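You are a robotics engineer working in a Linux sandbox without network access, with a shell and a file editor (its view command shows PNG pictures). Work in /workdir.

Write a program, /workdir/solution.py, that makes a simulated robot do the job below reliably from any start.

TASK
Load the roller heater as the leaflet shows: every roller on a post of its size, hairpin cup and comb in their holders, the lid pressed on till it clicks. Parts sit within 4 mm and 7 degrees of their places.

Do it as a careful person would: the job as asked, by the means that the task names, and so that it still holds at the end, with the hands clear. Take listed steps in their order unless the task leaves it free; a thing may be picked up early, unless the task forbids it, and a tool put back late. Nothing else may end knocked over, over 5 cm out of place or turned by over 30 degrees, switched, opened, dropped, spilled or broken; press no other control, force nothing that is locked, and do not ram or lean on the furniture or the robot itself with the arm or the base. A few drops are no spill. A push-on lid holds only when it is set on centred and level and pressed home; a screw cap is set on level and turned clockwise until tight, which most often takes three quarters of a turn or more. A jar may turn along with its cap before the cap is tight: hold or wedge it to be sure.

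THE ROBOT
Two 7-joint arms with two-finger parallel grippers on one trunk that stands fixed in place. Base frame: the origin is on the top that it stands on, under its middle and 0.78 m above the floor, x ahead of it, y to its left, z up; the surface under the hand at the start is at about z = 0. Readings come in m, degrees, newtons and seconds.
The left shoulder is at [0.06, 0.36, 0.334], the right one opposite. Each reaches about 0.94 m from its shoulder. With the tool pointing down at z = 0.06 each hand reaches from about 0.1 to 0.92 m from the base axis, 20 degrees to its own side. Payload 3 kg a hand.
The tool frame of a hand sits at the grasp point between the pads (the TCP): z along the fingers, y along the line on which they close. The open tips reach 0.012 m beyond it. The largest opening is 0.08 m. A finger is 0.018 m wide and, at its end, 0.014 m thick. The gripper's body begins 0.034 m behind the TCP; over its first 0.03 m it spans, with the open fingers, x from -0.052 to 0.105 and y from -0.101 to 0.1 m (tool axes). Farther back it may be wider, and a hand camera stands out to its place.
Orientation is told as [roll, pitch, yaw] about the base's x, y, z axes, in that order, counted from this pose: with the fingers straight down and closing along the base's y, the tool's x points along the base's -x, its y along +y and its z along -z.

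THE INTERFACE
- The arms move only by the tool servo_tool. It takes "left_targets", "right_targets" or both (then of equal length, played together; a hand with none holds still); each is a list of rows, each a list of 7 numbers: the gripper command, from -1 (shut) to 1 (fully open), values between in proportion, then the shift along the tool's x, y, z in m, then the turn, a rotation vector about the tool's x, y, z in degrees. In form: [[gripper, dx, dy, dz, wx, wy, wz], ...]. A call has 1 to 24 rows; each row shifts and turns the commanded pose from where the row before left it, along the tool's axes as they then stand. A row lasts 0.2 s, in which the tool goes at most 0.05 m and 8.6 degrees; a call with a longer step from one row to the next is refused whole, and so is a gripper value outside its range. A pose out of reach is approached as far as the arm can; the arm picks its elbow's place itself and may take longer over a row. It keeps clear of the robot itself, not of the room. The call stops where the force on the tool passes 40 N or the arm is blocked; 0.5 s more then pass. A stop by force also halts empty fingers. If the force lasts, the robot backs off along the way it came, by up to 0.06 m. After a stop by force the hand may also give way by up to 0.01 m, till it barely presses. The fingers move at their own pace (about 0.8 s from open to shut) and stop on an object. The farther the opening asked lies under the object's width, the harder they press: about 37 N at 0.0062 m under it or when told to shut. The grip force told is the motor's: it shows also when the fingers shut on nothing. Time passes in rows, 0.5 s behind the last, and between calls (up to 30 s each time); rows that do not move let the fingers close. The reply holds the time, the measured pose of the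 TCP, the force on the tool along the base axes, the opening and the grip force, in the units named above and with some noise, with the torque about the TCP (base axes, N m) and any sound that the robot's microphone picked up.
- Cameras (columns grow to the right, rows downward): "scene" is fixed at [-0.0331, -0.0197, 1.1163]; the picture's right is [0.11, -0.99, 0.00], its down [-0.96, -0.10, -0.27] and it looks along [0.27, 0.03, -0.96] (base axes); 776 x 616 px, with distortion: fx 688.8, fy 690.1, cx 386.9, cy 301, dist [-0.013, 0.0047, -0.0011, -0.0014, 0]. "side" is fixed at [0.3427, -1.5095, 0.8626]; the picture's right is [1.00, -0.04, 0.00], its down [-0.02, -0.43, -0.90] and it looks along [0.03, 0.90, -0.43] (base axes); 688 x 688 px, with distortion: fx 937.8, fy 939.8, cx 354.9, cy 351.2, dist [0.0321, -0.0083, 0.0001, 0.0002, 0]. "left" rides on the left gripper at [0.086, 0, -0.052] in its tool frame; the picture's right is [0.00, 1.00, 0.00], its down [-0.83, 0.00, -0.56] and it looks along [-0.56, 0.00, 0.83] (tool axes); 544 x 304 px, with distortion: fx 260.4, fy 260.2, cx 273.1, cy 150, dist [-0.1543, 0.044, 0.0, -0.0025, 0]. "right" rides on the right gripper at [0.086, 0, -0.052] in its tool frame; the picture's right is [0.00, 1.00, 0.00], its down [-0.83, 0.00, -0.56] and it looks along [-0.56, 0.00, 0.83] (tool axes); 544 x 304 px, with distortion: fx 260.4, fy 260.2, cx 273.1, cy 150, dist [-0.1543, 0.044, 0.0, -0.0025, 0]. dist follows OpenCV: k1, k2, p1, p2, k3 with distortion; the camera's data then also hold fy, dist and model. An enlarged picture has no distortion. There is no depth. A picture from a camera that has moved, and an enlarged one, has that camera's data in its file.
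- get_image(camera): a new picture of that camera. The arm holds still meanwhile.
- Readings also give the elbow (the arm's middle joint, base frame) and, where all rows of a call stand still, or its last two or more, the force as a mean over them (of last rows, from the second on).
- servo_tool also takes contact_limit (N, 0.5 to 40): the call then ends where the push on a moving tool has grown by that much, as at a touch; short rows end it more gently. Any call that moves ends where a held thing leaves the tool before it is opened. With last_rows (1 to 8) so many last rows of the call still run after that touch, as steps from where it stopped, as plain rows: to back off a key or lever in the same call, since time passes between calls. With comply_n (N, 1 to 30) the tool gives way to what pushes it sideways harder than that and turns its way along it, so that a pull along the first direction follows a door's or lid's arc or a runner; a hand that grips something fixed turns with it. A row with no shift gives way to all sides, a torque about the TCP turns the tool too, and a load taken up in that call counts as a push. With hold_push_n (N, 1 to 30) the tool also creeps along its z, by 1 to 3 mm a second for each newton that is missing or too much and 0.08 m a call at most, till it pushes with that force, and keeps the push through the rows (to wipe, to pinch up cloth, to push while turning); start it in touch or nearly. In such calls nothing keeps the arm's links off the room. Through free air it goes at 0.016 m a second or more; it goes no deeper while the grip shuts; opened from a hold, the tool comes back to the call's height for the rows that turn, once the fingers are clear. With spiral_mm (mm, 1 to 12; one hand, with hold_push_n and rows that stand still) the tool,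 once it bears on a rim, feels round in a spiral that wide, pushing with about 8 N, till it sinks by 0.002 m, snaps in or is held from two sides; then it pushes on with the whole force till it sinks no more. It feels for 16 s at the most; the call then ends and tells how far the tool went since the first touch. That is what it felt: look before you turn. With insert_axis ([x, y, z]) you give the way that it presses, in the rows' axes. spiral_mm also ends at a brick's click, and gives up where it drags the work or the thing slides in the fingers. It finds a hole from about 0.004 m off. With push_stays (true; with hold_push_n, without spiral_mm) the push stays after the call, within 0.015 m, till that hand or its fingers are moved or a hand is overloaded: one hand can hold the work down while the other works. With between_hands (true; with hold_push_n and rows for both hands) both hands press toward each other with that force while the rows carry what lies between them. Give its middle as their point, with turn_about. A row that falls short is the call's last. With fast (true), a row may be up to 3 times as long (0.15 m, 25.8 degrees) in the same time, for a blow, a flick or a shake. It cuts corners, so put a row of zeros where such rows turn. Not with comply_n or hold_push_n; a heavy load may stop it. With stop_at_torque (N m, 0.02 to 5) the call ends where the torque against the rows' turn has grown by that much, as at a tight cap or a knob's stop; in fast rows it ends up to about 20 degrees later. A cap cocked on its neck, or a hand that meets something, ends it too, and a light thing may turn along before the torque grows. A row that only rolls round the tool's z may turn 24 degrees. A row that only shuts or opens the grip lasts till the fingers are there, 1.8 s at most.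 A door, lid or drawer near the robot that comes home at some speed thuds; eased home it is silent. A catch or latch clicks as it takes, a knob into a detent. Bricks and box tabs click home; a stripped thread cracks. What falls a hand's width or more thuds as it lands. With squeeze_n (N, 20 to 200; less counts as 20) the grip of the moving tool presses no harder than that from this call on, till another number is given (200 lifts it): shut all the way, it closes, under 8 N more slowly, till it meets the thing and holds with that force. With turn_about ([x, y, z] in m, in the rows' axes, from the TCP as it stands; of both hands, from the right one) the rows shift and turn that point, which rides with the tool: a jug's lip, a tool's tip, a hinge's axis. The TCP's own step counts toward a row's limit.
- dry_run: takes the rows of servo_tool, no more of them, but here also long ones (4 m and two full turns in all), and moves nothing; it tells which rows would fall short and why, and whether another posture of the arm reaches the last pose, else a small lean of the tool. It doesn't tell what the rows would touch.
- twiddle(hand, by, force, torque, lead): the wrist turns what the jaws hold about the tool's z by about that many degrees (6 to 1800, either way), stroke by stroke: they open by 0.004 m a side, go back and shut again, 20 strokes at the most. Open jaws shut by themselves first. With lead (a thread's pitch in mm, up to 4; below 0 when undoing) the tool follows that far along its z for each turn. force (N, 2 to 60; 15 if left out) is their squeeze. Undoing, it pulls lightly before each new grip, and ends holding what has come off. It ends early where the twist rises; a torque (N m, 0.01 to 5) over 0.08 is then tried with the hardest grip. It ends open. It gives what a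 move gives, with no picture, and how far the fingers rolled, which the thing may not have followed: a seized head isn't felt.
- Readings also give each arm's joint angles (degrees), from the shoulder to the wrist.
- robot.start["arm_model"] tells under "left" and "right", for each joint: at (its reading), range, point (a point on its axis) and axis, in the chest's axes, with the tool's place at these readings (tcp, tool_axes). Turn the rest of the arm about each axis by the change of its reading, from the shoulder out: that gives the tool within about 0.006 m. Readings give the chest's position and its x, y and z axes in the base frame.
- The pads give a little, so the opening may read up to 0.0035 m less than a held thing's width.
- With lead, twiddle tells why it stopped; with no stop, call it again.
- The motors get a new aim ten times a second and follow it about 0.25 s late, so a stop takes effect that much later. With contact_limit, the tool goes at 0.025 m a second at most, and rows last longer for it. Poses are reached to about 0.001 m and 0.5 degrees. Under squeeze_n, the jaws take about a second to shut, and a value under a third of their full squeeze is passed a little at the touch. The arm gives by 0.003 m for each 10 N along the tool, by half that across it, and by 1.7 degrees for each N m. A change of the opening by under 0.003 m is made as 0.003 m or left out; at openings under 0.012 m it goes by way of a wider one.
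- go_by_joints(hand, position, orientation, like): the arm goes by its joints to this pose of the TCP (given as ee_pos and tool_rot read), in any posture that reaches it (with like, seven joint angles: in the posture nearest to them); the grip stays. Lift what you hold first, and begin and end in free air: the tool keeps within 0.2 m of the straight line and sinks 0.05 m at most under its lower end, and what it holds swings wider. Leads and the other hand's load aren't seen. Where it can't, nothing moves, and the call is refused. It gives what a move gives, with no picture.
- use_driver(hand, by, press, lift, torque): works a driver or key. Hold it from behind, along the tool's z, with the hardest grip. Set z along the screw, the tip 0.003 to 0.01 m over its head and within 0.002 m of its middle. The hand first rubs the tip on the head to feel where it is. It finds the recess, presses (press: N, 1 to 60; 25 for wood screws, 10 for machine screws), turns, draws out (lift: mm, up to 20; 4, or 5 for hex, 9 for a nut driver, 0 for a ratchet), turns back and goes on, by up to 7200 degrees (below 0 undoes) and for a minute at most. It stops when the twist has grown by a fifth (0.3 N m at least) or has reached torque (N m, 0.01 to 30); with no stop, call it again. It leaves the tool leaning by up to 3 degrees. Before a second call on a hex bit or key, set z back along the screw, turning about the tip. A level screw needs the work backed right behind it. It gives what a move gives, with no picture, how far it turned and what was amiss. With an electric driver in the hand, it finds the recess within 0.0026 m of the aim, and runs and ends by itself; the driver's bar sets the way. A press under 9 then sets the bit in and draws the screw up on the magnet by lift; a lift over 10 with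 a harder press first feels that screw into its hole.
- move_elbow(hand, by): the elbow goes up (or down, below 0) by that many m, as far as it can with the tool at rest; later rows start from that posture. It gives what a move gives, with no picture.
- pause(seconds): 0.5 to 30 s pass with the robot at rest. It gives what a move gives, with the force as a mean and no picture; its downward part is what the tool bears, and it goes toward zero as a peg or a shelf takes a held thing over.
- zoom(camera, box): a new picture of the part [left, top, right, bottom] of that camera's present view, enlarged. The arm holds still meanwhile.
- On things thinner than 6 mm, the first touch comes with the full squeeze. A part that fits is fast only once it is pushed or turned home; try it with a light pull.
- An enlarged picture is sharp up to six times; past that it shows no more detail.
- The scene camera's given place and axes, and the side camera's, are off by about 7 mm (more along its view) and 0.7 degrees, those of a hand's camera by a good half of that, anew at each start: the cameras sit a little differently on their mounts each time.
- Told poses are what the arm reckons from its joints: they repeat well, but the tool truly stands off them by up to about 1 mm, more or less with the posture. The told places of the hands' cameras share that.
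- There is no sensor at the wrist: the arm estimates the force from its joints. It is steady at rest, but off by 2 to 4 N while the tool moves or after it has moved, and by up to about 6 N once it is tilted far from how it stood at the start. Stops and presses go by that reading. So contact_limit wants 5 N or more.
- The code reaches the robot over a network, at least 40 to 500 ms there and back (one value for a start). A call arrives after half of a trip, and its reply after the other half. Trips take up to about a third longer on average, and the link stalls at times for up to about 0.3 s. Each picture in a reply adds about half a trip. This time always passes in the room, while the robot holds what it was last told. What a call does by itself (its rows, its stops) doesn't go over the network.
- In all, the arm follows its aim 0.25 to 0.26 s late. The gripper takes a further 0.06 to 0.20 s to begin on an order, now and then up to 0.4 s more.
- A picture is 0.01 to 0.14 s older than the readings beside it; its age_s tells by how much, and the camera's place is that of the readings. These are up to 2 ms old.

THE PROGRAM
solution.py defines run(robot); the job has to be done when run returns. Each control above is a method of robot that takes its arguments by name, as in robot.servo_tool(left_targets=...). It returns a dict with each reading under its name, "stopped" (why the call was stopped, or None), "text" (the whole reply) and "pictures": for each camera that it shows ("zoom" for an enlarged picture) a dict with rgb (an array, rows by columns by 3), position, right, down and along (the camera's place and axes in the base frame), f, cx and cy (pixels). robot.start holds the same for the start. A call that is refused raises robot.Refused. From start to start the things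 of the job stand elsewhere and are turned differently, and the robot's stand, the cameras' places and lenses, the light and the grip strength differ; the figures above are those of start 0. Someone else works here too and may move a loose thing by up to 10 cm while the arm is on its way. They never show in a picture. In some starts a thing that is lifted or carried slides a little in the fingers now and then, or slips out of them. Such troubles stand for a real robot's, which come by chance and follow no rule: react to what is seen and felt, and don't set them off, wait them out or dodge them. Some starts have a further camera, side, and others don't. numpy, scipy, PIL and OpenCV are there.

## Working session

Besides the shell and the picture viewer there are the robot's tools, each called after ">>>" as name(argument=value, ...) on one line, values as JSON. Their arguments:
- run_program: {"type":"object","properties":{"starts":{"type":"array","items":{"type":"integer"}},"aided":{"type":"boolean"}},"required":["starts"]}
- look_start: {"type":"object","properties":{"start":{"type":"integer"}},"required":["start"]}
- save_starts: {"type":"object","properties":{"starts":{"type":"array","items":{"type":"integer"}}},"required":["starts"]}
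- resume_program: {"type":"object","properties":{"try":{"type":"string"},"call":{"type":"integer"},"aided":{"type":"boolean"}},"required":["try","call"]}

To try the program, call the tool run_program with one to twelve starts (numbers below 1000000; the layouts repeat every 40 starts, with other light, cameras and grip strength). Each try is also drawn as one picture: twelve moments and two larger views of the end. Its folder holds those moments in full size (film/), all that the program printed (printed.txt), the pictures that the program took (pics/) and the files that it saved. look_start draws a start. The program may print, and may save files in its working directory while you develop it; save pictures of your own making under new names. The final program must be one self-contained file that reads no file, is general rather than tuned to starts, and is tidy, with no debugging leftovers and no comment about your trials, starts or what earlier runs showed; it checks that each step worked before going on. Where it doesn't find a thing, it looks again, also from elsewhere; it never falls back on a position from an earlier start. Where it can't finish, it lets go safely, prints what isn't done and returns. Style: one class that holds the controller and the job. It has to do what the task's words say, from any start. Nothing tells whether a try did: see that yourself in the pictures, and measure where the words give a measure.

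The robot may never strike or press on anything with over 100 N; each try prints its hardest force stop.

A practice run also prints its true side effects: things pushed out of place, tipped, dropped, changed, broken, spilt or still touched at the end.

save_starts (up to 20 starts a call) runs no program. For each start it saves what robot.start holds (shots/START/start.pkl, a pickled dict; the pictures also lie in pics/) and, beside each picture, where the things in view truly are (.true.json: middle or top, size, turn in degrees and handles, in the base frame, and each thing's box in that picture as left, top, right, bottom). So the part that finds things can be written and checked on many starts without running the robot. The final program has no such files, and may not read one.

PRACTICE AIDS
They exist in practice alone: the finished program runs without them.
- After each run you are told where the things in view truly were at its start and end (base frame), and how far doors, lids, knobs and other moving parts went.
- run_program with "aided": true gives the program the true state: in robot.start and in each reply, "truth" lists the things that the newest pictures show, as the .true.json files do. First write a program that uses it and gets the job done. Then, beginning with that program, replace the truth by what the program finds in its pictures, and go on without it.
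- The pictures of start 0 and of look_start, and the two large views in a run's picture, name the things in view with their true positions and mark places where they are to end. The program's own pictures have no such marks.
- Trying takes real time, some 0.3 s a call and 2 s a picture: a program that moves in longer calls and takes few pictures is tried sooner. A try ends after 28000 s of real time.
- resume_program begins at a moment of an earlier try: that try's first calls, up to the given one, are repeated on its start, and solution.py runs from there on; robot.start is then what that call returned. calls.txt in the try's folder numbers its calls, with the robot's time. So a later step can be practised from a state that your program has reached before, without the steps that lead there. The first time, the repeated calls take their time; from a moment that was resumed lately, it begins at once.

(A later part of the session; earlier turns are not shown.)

```bash
cd /workdir && ls && ls bak src tmp | head -150 && wc -l src/*.py bak/solution_034.py && diff <(cat bak/src_034/*.py) <(cat src/*.py) | head -500
```

```text
bak
pics
runs
shots
solution.py
src
src_015
src_old
start0
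tmp
bak:
solution_034.py
src_025
src_032
src_034

src:
a_head.py
b_vision.py
c_motion.py
d_plan.py
e_sight.py
f_job.py

tmp:
arg.json
base.py
build.sh
cal.pkl
cam.py
comblib.pkl
dev.py
e1.py
e2.py
e3.py
e4.py
ends.pkl
g1.py
g2.py
g3.py
g4.py
g5.py
g6.py
g7.py
g8.py
g9.py
h1.py
h10.py
h11.py
h12.py
h13.py
h14.py
h15.py
h16.py
h17.py
h18.py
h19.py
h2.py
h20.py
h21.py
h3.py
h3lib.py
h4.py
h5.py
h6.py
h7.py
h8.py
h9.py
i1.py
i2.py
i3.py
i4.py
i5.py
i6.py
i7.py
i8.py
i9.py
k1.py
k10.py
k11.py
k12.py
k2.py
k3.py
k4.py
k6.py
k7.py
k8.py
k9.py
kin.py
m0.png
m1.png
m2.png
m_all.py
m_d1.py
m_d2.py
m_e1.py
m_e2.py
m_e3.py
m_e4.py
m_e5.py
m_k2.py
m_k5.py
m_survey.py
mont.py
o0.txt
o1
o1.txt
o2
o2.txt
p1.py
p2.py
p20.py
p21.py
p22.py
p23.py
p24.py
p25.py
p26.py
p3.py
p30.py
p31.py
p4.py
p5.py
p6.py
p7.py
p8.py
show.py
t1.py
t2.py
t3.py
t4.py
v.py
v1.py
v2.py
v3.py
v4.py
v5.py
v6.py
v7.py
v8.py
x1.py
x2.py
x3.py
x4.py
x5.py
xdev.py
   422 src/a_head.py
   226 src/b_vision.py
   298 src/c_motion.py
   180 src/d_plan.py
   382 src/e_sight.py
   231 src/f_job.py
  1702 bak/solution_034.py
  3441 total
192a193,197
> def fallen(kind, frames):
>     """Whether this is a comb that is down on its side."""
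>     return kind == "comb" and np.abs(frames[..., 2, 2]).max() < 0.7
> 
> 
195c200
<     flat = kind in FLAT
---
>     flat = kind in FLAT and abs(grip[1, 2]) < 0.7
243a249,252
>     if fallen(kind, frame):
>         # The fingers close across spine and teeth, with their tips on the ground.
>         return [(pose(offset * Y) @ spun(roll, Y) @ from_above(kind, frame) @ spun(spin) @ pose(0.0055 * Z), abs(roll) / 6)
>                 for offset, roll, spin in product((0.03, -0.03, 0.045, -0.045), (0, 6, -6), (90, 270))]
276c285
<     if kind in ("cup", "lid") or abs(grasp[2, 1]) > 0.7:
---
>     if kind in ("cup", "lid") or kind in ROLLERS and abs(grasp[2, 1]) > 0.7:
437a447,448
> # Heights and tilts of a fallen comb: flat on the ground, aslant on its stand, and on top of that.
> COMB_RESTS = ((0.0025, 0), (0.009, 18), (0.009, -18), (0.015, 0))
475a487
>     "fallen comb": [prism("brown", (0, 0), (0.0195, 0.0597), 0.001, -0.002, 0.002)],
488a501,502
>     if fallen(kind, frames):
>         kind, frames = "fallen comb", frames @ spun(90, Y)
592a607,608
>     if leaning and kind == "comb":
>         return [([spun(angle) @ pose(0.008 * Z) @ spun(90, Y) for angle in range(0, 180, 4)], 0.008)]
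605c621
<     piece, found = LOOKS[kind][0], []
---
>     piece, found = LOOKS["fallen comb" if leaning and kind == "comb" else kind][0], []
963c979,980
<         fit = ((tips[..., 2] - self.height_at(tips)).min(1) > 0.002) & (np.abs(tools[:, 2, 1]) < 0.25)
---
>         lowest = -0.004 if fallen(thing.kind, thing.frame) else 0.002
>         fit = ((tips[..., 2] - self.height_at(tips)).min(1) > lowest) & (np.abs(tools[:, 2, 1]) < 0.25)
1222a1240,1249
>     def spine_side(self, comb, frame, view):
>         """1 where the view shows a fallen comb's smooth spine at its frame's top, -1 where its teeth are there, else 0."""
>         strips = place_points(frame, [[(0, y, z) for y in np.linspace(-0.05, 0.05, 80)] for z in (0.012, -0.012)])
>         rgb, inside = colours_at(view, strips)
>         shown = (inside & ~hidden(view.frame[:3, 3], strips.reshape(-1, 3), self.screens(view, comb)).reshape(2, -1)).all(0)
>         if shown.mean() < 0.5:
>             return 0
>         top, foot = np.median(np.abs(np.diff(np.log(rgb[:, shown].mean(-1) + 6))), 1)
>         return int(foot > 1.5 * top) - int(top > 1.5 * foot)
> 
1227a1255
>         spread, tell = (LEVEL, self.spine_side) if fallen(thing.kind, frame) else (spread, self.closed_end)
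1234c1262
<             told = sum(self.closed_end(thing, frame, view) for view in views)
---
>             told = sum(tell(thing, frame, view) for view in views)
1242c1270
<         """The best fit of a thing near this frame. One that lies across the mat's edge is also tried aslant."""
---
>         """The best fit of a thing near this frame. One that lies is also tried aslant, on the mat's edge or on its stand."""
1247c1275,1278
<         if abs(frame[2, 2]) < 0.12:
---
>         if fallen(thing.kind, frame):
>             flat = along_axis([*frame[:2, 3], self.height_at(frame[:3, 3])], unit(frame[:3, 2] * [1, 1, 0]))
>             guesses = [moved(flat, height * Z) @ spun(tilt, Y) for height, tilt in COMB_RESTS]
>         elif abs(frame[2, 2]) < 0.12:
1272,1273c1303,1309
<     def search(self, views, leaning=False):
<         """Looks in the views for the things that are not known, and takes the best matches that do not overlap.
---
>     def search(self, views):
>         """Looks in the views for the things that are not known."""
>         if self.setbacks:
>             # The spine of a fallen comb would pass for a standing one.
>             self.match(views, ["comb"], leaning=True)
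>         self.match(views, SEATS)
>         self.match(views, ROUND, leaning=True)
1275c1311,1312
<         What is still missing then is looked for as leaning on something, which takes plainer evidence."""
---
>     def match(self, views, kinds, leaning=False):
>         """Takes the best matches for missing things that do not overlap; leaning ones need plainer evidence."""
1277c1314
<         for kind in filter(self.missing, ROUND if leaning else SEATS):
---
>         for kind in filter(self.missing, kinds):
1280c1317
<             frames += [self.seat_frame(kind, seat) for seat in self.free_seats(kind)]
---
>             frames += [self.seat_frame(kind, seat) for seat in self.free_seats(kind) if not leaning]
1296,1297d1332
<         if not leaning:
<             self.search(views, leaning=True)
1411,1413c1446,1449
<     def inspect(self, thing):
<         """Looks at the ends of a lying thing until it is plain which is the closed one."""
<         heading = np.degrees(np.arctan2(thing.frame[1, 2], thing.frame[0, 2]))
---
>     def inspect(self, thing, views):
>         """Looks along a lying thing until it is plain where its top is."""
>         length, views = (thing.frame[:3, 1], views) if thing.kind == "comb" else (thing.frame[:3, 2], [])
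>         heading = np.degrees(np.arctan2(length[1], length[0]))
1419c1455
<             if view and self.recheck([thing], [view]):
---
>             if view and self.recheck([thing], [*views, view]):
1447c1483
<         if thing.kind == "comb":
---
>         if thing.kind == "comb" and not fallen("comb", before):
1452a1489
>             self.recheck([thing], views[-1:])
1546c1583
<         plan = plan or kind in ROUND and abs(grip[2, 2]) < 0.85 and self.resting(hand, lying=True)
---
>         plan = plan or abs(grip[2, 2]) < (0.85 if kind in ROUND else 0.3) and self.resting(hand, lying=True)
1668,1669c1705,1706
<             self.inspect(loose[0])
<         if kind == "comb" and (self.setbacks or self.judge(loose[0], loose[0].frame, views)[1] < 0.8):
---
>             self.inspect(loose[0], views)
>         elif kind == "comb" and (self.setbacks or self.judge(loose[0], loose[0].frame, views)[1] < 0.8):
```

```bash
cd /workdir && cp bak/solution_034.py solution.py && cat src/a_head.py
```

```text
"""Load the roller heater: rollers on their posts, cup and comb in their holders, lid pressed on."""
from contextlib import suppress
from itertools import product
from types import SimpleNamespace

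import cv2
import numpy as np
from numpy.linalg import inv, norm
from scipy.ndimage import gaussian_filter1d, uniform_filter
from scipy.sparse.csgraph import dijkstra
from scipy.spatial.distance import cdist
from scipy.spatial.transform import Rotation

HANDS = ("right", "left")
OTHER = {"right": "left", "left": "right"}
X, Y, Z = np.eye(3)
DOWN = np.diag([-1.0, 1.0, -1.0, 1.0])
PARKS = np.radians([[heading, -25, 0, 115, 0, 90, -35] for heading in (-35, -80, -125, 0)])
PARK = PARKS[0]
READY = np.radians([20, -15, 0, 140, 0, 50, -10])
LENS, GAZE = np.array([0.086, 0, -0.052]), np.array([-0.5, 0, 0.866])
NATURAL = np.radians([[-60, -50, -55, 0, -90, -180, -180], [110, 70, 55, 180, 90, 180, 180]])
EFFORT = np.array([0.3, 0.3, 0.7, 0.1, 0.9, 0.2, 0.3])
MAST = np.array([(0, 0, 0.03, 0.055), (0.055, 0, 0.1, 0.03), (0, 0, 0.1, 0.035)]
                + [(0.03 - 0.3 * z, 0, z, 0.03) for z in np.arange(0.14, 0.7, 0.04)])

# Sizes in m. A thing's frame sits in the middle of its body, with z toward its top.
HALF = {
    "large": np.array([0.020, 0.020, 0.031]),
    "medium": np.array([0.016, 0.016, 0.031]),
    "small": np.array([0.0125, 0.0125, 0.031]),
    "cup": np.array([0.0225, 0.0225, 0.023]),
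    "comb": np.array([0.0025, 0.060, 0.020]),
    "lid": np.array([0.083, 0.131, 0.0425]),
}
ROLLERS = ("large", "medium", "small")
ROUND = (*ROLLERS, "cup")
FLAT = ("comb", "lid")
SQUEEZE = {"cup": 25}
RELEASE = {"cup": (0, 0.005), "comb": (0, 0.003, 0.006), "lid": (0,)}
# Heights over its seat at which a part enters it, and under which it is surely in; the default is for rollers.
ENTRY = {"cup": (0.012, 0.007), "lid": (0.075, 0.016)}
# Where a part is tried when it catches on its seat's rim, in steps of its play there.
PLAY = {"cup": 0.0022}
SIDESTEPS = 0.001 * np.array([(0, 0), (1, 0), (-1, 0), (0, 7), (0, -7), (2, 0), (-2, 0), (3, 0), (-3, 0)])
FEELING = np.array([(0, 0), (0, 1), (0, -1), (1, 0), (-1, 0), (0, 2), (0, -2),
                    (1, 1), (-1, -1), (1, -1), (-1, 1), (0, 3), (0, -3)])
# Turns about a lying roller's axis and heights over that axis at which it may be taken.
ROLLS = ((0, 0.001), (0, 0.006), (12, 0.004), (-12, 0.004), (12, 0.009), (-12, 0.009))
HANDLE = np.array([0.007, 0.030, 0.010])
CARRY_HEIGHT = 0.128
TIME_LIMIT, MOST_SETBACKS = 3000, 12
PASSING_COST, DETOUR_COST, EASY = 3, 6, 7.5
MAT, MAT_TOP, MAT_RIM = np.array([0.161, 0.440]), 0.009, 0.002

# The heater's frame sits in the middle of its foot, with x toward the large posts.
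BASE = np.array([0.110, 0.140, 0.034])
DECK_AT, DECK = np.array([0.022, 0.0]), np.array([0.0785, 0.1265, 0.041])
POST_TOP, RING_TOP, SLOT_TOP = 0.085, 0.053, 0.048
POST_RADIUS = {"large": 0.012, "medium": 0.009, "small": 0.0063}
SEATS = {
    "large": [(0.072, y, 0.041) for y in (0.093, 0.031, -0.031, -0.093)],
    "medium": [(0.018, y, 0.041) for y in (0.093, 0.036, -0.021)],
    "small": [(-0.033, y, 0.041) for y in (0.093, 0.036, -0.021)],
    "cup": [(-0.008, -0.086, 0.041)],
    "comb": [(-0.086, 0.045, 0.034)],
    "lid": [(0.022, 0.0, 0.034)],
}


class Setback(Exception):
    """A step did not go as planned; the job looks again and starts that step anew."""


# ---------------------------------------------------------------- geometry

def turn(axis, angle):
    """Rotation matrices about a unit axis, for one angle or an array of them."""
    k = np.cross(np.eye(3), axis)
    angle = np.asarray(angle, float)[..., None, None]
    return np.eye(3) + np.sin(angle) * k + (1 - np.cos(angle)) * (k @ k)


def apply(rot, vec):
    return (rot @ vec[..., None])[..., 0]


def back(rot):
    return rot.swapaxes(-1, -2)


def dot(a, b):
    return (a * b).sum(-1)


def unit(vec):
    return vec / (norm(vec, axis=-1, keepdims=True) + 1e-12)


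def pose(place, rot=np.eye(3)):
    out = np.eye(4)
    out[:3, :3], out[:3, 3] = rot, place
    return out


def spun(degrees, axis=Z):
    return pose(np.zeros(3), turn(axis, np.radians(degrees)))


def moved(frame, shift):
    return pose(shift) @ frame


def place_points(frame, points):
    return np.asarray(points) @ back(frame[..., :3, :3]) + frame[..., None, :3, 3]


def rotvec(rot):
    return Rotation.from_matrix(rot).as_rotvec()


def apart(a, b):
    """Distance in m and angle in degrees between two frames."""
    return norm(a[:3, 3] - b[:3, 3]), np.degrees(norm(rotvec(a[:3, :3].T @ b[:3, :3])))


def between(a, b, part):
    rot = a[:3, :3] @ Rotation.from_rotvec(part * rotvec(a[:3, :3].T @ b[:3, :3])).as_matrix()
    return pose(a[:3, 3] + part * (b[:3, 3] - a[:3, 3]), rot)


def along_axis(place, axis):
    """A frame with z along a slanting axis and y level."""
    side = unit(np.cross(Z, axis))
    return pose(place, np.column_stack([np.cross(side, axis), side, axis]))


def gap(centres, radii, solids):
    """Least distance from each set of spheres to the solids (frame, half sizes, whether round)."""
    least = np.full(centres.shape[:-2], 1.0)
    for frame, half, is_round in solids:
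        d = np.abs((centres - frame[:3, 3]) @ frame[:3, :3])
        if is_round:
            d[..., 0], d[..., 1] = np.hypot(d[..., 0], d[..., 1]), -1.0
        d -= half
        out = np.maximum(d, 0)
        least = np.minimum(least, (np.sqrt(dot(out, out)) + np.minimum(d.max(-1), 0) - radii).min(-1))
    return least


def tightness(room):
    """The cost of passing things so closely."""
    return 250 * np.maximum(0, 0.012 - room) + 700 * np.maximum(0, 0.005 - room)


def sphere_gap(centres, radii, others, other_radii):
    d = cdist(centres.reshape(-1, 3), others) - other_radii
    return (d.min(1).reshape(centres.shape[:-1]) - radii).min(-1)


def hand_spheres(opening):
    """The gripper with its camera and fingers as spheres (x, y, z, radius) in the tool's frame."""
    body = [(x, y, -0.045, 0.010) for x in (-0.01, 0.01) for y in np.linspace(-0.091, 0.091, 14)]
    body += [(0, y, -0.076, 0.028) for y in np.linspace(-0.074, 0.074, 8)]
    body += [(-0.041, y, z, 0.012) for y in (-0.008, 0.008) for z in (-0.057, -0.073)]
    body += [(0.0935, 0, -0.066, 0.021), (0.066, 0, -0.075, 0.01), (0.046, 0, -0.08, 0.01)]
    body += [(x, side * y, z, radius) for x in (-0.017, 0.017) for side in (-1, 1)
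             for y, z, radius in ((0.04, -0.125, 0.024), (0.072, -0.12, 0.017))]
    finger = ((0.007, 0.006), (0.008, -0.002), (0.012, -0.010), (0.018, -0.019), (0.021, -0.028))
    body += [(x, side * (opening / 2 + y), z, 0.0065) for x in (-0.004, 0.004) for side in (-1, 1) for y, z in finger]
    return np.array(body)


def thing_spheres(kind):
    half = HALF[kind]
    radius = min(half.min(), 0.02)
    steps = [np.linspace(radius - h, h - radius, int(np.ceil((h - radius) / max(radius, 0.005))) + 1) for h in half]
    return np.array([(*at, radius) for at in product(*steps)])


def placed_spheres(kind, frame):
    balls = thing_spheres(kind)
    return np.column_stack([place_points(frame, balls[:, :3]), balls[:, 3]])


def thing_solids(kind, frame):
    solids = [(frame, HALF[kind], kind in ROUND)]
    if kind == "lid":
        solids.append((frame @ pose(Z * (HALF[kind][2] + HANDLE[2])), HANDLE, False))
    return solids


def fallen(kind, frames):
    """Whether this is a comb that is down on its side."""
    return kind == "comb" and np.abs(frames[..., 2, 2]).max() < 0.7


def settled(kind, grip):
    """A thing's frame in the tool's once the jaws have squared and centred it."""
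    flat = kind in FLAT and abs(grip[1, 2]) < 0.7
    axis = grip[:3, 0] if flat else grip[:3, 2]
    wanted = np.sign(axis[1]) * Y if flat or abs(axis[1]) > 0.7 else unit(axis * [1, 0, 1])
    return pose(grip[:3, 3] * [1, 0, 1], Rotation.align_vectors([wanted], [axis])[0].as_matrix() @ grip[:3, :3])


def block(frame, at, half_x, half_y, top, is_round=False):
    """A solid that rises from the frame's plane."""
    return frame @ pose([at[0], at[1], top / 2]), np.array([half_x, half_y, top / 2]), is_round


def heater_solids(frame):
    solids = [block(frame, (0, 0), *BASE), block(frame, DECK_AT, *DECK),
              block(frame, SEATS["cup"][0], 0.028, 0.028, RING_TOP, True),
              block(frame, SEATS["comb"][0], 0.007, 0.064, SLOT_TOP)]
    return solids + [block(frame, seat, radius, radius, POST_TOP, True)
                     for kind, radius in POST_RADIUS.items() for seat in SEATS[kind]]


# ---------------------------------------------------------------- grasps, as tool poses in a thing's frame

def span(kind, grasp):
    """The width of a thing between the fingers."""
    if kind == "lid":
        return 2 * HANDLE[0]
    return 2 * HALF[kind][2 if abs(grasp[2, 1]) > 0.7 else 0]


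def top_grasps(kind):
    """Grasps at a thing's top, each with its cost."""
    top, leans = HALF[kind][2], range(-60, 61, 12)
    if kind == "lid":
        return [(pose((top + 0.0145) * Z) @ spun(spin) @ DOWN, 0) for spin in (90, 270)]
    if kind == "comb":
        return [(pose(-top * Z) @ spun(roll, Y) @ pose([0, offset, 2 * top - 0.003]) @ spun(spin) @ DOWN @ spun(lean, Y),
                 30 * abs(offset) + abs(roll) / 5 + abs(lean) / 20)
                for offset, roll, spin, lean in product(np.linspace(-0.052, 0.052, 7), (0, 8, -8), (90, 270), leans)]
    return [(pose((top - 0.011) * Z) @ spun(spin) @ DOWN @ spun(lean, Y), abs(lean) / 15)
            for spin, lean in product(range(0, 360, 15), leans)]


def from_above(kind, frame, rise=0.001):
    """The tool straight over the middle of a lying roller, closing across it."""
    up = unit(frame[2, :3] * [1, 1, 0])
    return pose(max(rise, 0.0165 - HALF[kind][0]) * up, np.column_stack([Z, np.cross(-up, Z), -up]))


def grasps_on(kind, frame):
    """Grasps from above on a thing as it stands or lies."""
    if fallen(kind, frame):
        # The fingers close across spine and teeth, with their tips on the ground.
        return [(pose(offset * Y) @ spun(roll, Y) @ from_above(kind, frame) @ spun(spin) @ pose(0.0055 * Z), abs(roll) / 6)
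                for offset, roll, spin in product((0.03, -0.03, 0.045, -0.045), (0, 6, -6), (90, 270))]
    if frame[2, 2] > 0.7:
        return top_grasps(kind)
    if frame[2, 2] < -0.7:
        return [(spun(180, X) @ grasp, cost) for grasp, cost in top_grasps(kind)]
    offsets = (HALF[kind][2] - 0.012) * np.array([-1, -0.63, 0, 1])
    return [(pose(offset * Z) @ spun(roll) @ from_above(kind, frame, rise) @ spun(lean, Y) @ spun(flip),
             abs(lean) / 40 + abs(roll) / 12 + 200 * rise)
            for offset, (roll, rise), flip, lean in product(offsets, ROLLS, (0, 180), range(-45, 46, 9))]


def lengthwise_grasps(kind, frame):
    """Grasps across the end faces of a lying roller, good only for setting it down elsewhere."""
    if kind not in ROLLERS or abs(frame[2, 2]) > 0.7:
        return []
    # The pads are kept over the axis, so that they do not enter the open end.
    return [(from_above(kind, frame, 0.0075) @ spun(spin) @ spun(lean, Y), DETOUR_COST + 2.5 + abs(lean) / 40)
            for spin, lean in product((90, 270), range(-45, 46, 9))]


def can_stand(kind, grasp):
    """Whether a thing can be stood on its foot with this grasp."""
    balls = hand_spheres(span(kind, grasp))
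    return grasp[2, 2] < -0.45 and (place_points(grasp, balls[:, :3])[:, 2] - balls[:, 3]).min() > 0.002 - HALF[kind][2]


def viewpoint(target, distance, spin, lean):
    """A tool pose from which the hand's camera looks at the target."""
    return pose(target) @ spun(spin) @ DOWN @ spun(lean, Y) @ pose(-LENS - distance * GAZE)


def takeovers(kind, grasp):
    """Top grasps for a second hand that stay clear of the first one's grasp, each with its cost."""
    if kind in ("cup", "lid") or kind in ROLLERS and abs(grasp[2, 1]) > 0.7:
        return []
    top, first, second = HALF[kind][2], hand_spheres(span(kind, grasp)), hand_spheres(2 * HALF[kind][0] + 0.016)
    places = [pose([0, y, top - 0.003]) for y in (0, 0.02, -0.02)] if kind == "comb" else [pose((top - 0.009) * Z)]
    spins = (90, 270) if kind == "comb" else range(0, 360, 30)
    tops, leans = zip(*[(place @ spun(spin) @ DOWN @ spun(lean, Y), lean)
                        for place, spin, lean in product(places, spins, (0, 12, -12))])
    room = sphere_gap(place_points(np.array(tops), second[:, :3]), second[:, 3],
                      place_points(grasp, first[:, :3]), first[:, 3])
    return [(top, 300 * max(0, 0.016 - free) + abs(lean) / 10) for top, lean, free in zip(tops, leans, room) if free > 0.005]


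# ---------------------------------------------------------------- the arms

def make_arm(start, hand):
    """Joint axes of an arm in the base frame, and spheres that cover its links."""
    model, chest, origin = start["arm_model"][hand], np.array(start["chest axes"]), np.array(start["chest position"])
    arm = SimpleNamespace(q0=np.radians(model["at"]), limits=np.radians(model["range"]),
                          points=np.array(model["point"]) @ chest + origin, axes=unit(np.array(model["axis"]) @ chest))
    arm.tool = pose(np.array(model["tcp"]) @ chest + origin,
                    Rotation.from_matrix((np.array(model["tool_axes"]) @ chest).T).as_matrix())
    shoulder, _, upper, elbow, wrist, _, flange = arm.points
    # The arms are mirror images; these three axes are made to point toward the other arm.
    a2, a4, a6 = arm.axes[1::2] * -np.sign(shoulder[1])
    ahead = arm.tool[:3, 2]
    fore = arm.axes[4] * np.sign(arm.axes[4] @ (wrist - elbow))
    flange = flange + ahead * (ahead @ (wrist - flange))
    foot = shoulder * [1, 1, 0]
    rods = [(0, foot + 0.04 * Z - 0.085 * X, foot + 0.04 * Z - 0.01 * X, 0.085), (0, foot + 0.1 * Z, shoulder, 0.06),
            (1, shoulder - 0.16 * Z, shoulder - 0.075 * a2, 0.055),
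            (2, shoulder - 0.07 * a2, shoulder + 0.07 * a2, 0.06), (2, shoulder, upper, 0.06),
            (3, elbow - 0.06 * a4, elbow + 0.06 * a4, 0.06), (4, wrist - 0.384 * fore, wrist - 0.22 * fore, 0.06),
            (5, wrist - 0.2 * fore + 0.04 * a6, wrist - 0.08 * fore + 0.085 * a6, 0.042),
            (5, wrist + 0.08 * a6, wrist, 0.05), (6, wrist, flange, 0.048),
            (6, flange - 0.04 * ahead, flange + 0.08 * ahead, 0.045)]
    balls = [(link, a + t * (b - a), radius) for link, a, b, radius in rods
             for t in np.linspace(0, 1, int(np.ceil(norm(b - a) / 0.045)) + 1)]
    arm.link, arm.centres, arm.radii = (np.array(column) for column in zip(*balls))
    return arm


def link_frames(arm, q):
    frames = [np.broadcast_to(np.eye(4), q.shape[:-1] + (4, 4))]
    for i in range(7):
        step = frames[0].copy()
        step[..., :3, :3] = turn(arm.axes[i], q[..., i] - arm.q0[i])
        step[..., :3, 3] = arm.points[i] - step[..., :3, :3] @ arm.points[i]
        frames.append(frames[-1] @ step)
    return np.stack(frames, -3)


def tool_pose(arm, q):
    return link_frames(arm, q)[..., 7, :, :] @ arm.tool


def follow(arm, q, goal):
    """The postures passed when the tool goes straight to the goal with the least joint motion."""
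    begin = tool_pose(arm, q)
    distance, angle = apart(begin, goal)
    path = [q]
    for part in np.linspace(0, 1, int(max(distance / 0.02, angle / 6)) + 2)[1:]:
        aim = between(begin, goal, part)
        for _ in range(3):
            frames = link_frames(arm, q)
            now = frames[7] @ arm.tool
            axes = apply(frames[:7, :3, :3], arm.axes)
            levers = now[:3, 3] - apply(frames[:7, :3, :3], arm.points) - frames[:7, :3, 3]
            jacobian = np.hstack([np.cross(axes, levers), axes]).T
            error = np.r_[aim[:3, 3] - now[:3, 3], rotvec(aim[:3, :3] @ now[:3, :3].T)]
            q = q + jacobian.T @ np.linalg.solve(jacobian @ jacobian.T + 1e-5 * np.eye(6), error)
        if limit_room(arm, q) < 0.03 or np.abs(q - path[-1]).max() > 0.2:
            return None
        path.append(q)


def limit_room(arm, q):
    return np.minimum(q - arm.limits[:, 0], arm.limits[:, 1] - q).min(-1)


def effort(arm, q):
    """How awkward postures are."""
    return np.abs(q - READY) @ EFFORT + 4 * np.maximum(0, 0.25 - limit_room(arm, q))


def swing(axis, a, b):
    """The angle about the axis that takes a toward b."""
    a, b = (v - axis * dot(v, axis)[..., None] for v in (a, b))
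    return np.arctan2(dot(axis, np.cross(a, b)), dot(a, b))


def two_swings(outer, inner, a, b, sign):
    """The angles about two crossing axes that take a to b; not a number where there are none."""
    k, normal = outer @ inner, np.cross(outer, inner)
    alpha = (k * dot(inner, a) - dot(outer, b)) / (k * k - 1)
    beta = (k * dot(outer, b) - dot(inner, a)) / (k * k - 1)
    rest = (dot(a, a) - alpha ** 2 - beta ** 2 - 2 * alpha * beta * k) / (normal @ normal)
    gamma = sign * np.sqrt(np.where(rest >= 0, rest, np.nan))
    middle = alpha[..., None] * outer + beta[..., None] * inner + gamma[..., None] * normal
    return swing(outer, middle, b), swing(inner, a, middle)


def solutions(arm, goal, last):
    """All postures that put the tool at the goal with the last joint at one of these angles."""
    shoulder, _, _, elbow, wrist, _, flange = arm.points
    d7 = last - arm.q0[6]
    rot, undo = goal[:3, :3] @ arm.tool[:3, :3].T, turn(arm.axes[6], -d7)
    wrist_rot = rot @ undo
    reach = shoulder - goal[:3, 3] - (undo @ (wrist - flange) + flange - arm.tool[:3, 3]) @ rot.T
    fore, upper = wrist - elbow, shoulder - elbow
    cosine = (fore @ fore + upper @ upper - dot(reach, reach)) / (2 * norm(fore) * norm(upper))
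    bend = swing(arm.axes[3], fore, upper)
    d4 = bend - np.sign(bend) * np.arccos(np.where(np.abs(cosine) <= 1, cosine, np.nan))
    elbow_rot = turn(arm.axes[3], d4)
    found = []
    for wrist_sign, shoulder_sign in product((1, -1), repeat=2):
        d5, d6 = two_swings(arm.axes[4], arm.axes[5], apply(back(wrist_rot), reach), back(elbow_rot) @ upper - fore,
                            wrist_sign)
        whole = wrist_rot @ back(elbow_rot @ turn(arm.axes[4], d5) @ turn(arm.axes[5], d6))
        d1, d2 = two_swings(arm.axes[0], arm.axes[1], np.tile(arm.axes[2], (len(d7), 1)), whole @ arm.axes[2],
                            shoulder_sign)
        rest = back(turn(arm.axes[0], d1) @ turn(arm.axes[1], d2)) @ whole
        found.append(np.column_stack([d1, d2, swing(arm.axes[2], arm.axes[1], rest @ arm.axes[1]), d4, d5, d6, d7]))
    middle = arm.limits.mean(1)
    q = (np.vstack(found) + arm.q0 - middle + np.pi) % (2 * np.pi) - np.pi + middle
    return q[np.isfinite(q).all(1)]


def postures(arm, goal):
    """Natural postures that put the tool at the goal."""
    q = solutions(arm, goal, np.linspace(arm.limits[6, 0] + 0.12, arm.limits[6, 1] - 0.12, 64))
    # With the upper arm nearly upright they lie close together, and a finer sampling is needed.
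    slant = np.abs(q[:, 1]) + (np.abs(q[:, 4]) > NATURAL[1, 4])
    if slant.min(initial=1) < 0.1:
        q = np.vstack([q, solutions(arm, goal, q[slant.argmin(), 6] + np.linspace(-0.06, 0.06, 40))])
    return q[(limit_room(arm, q) > 0.05) & ((q > NATURAL[0]) & (q < NATURAL[1])).all(1)]
```

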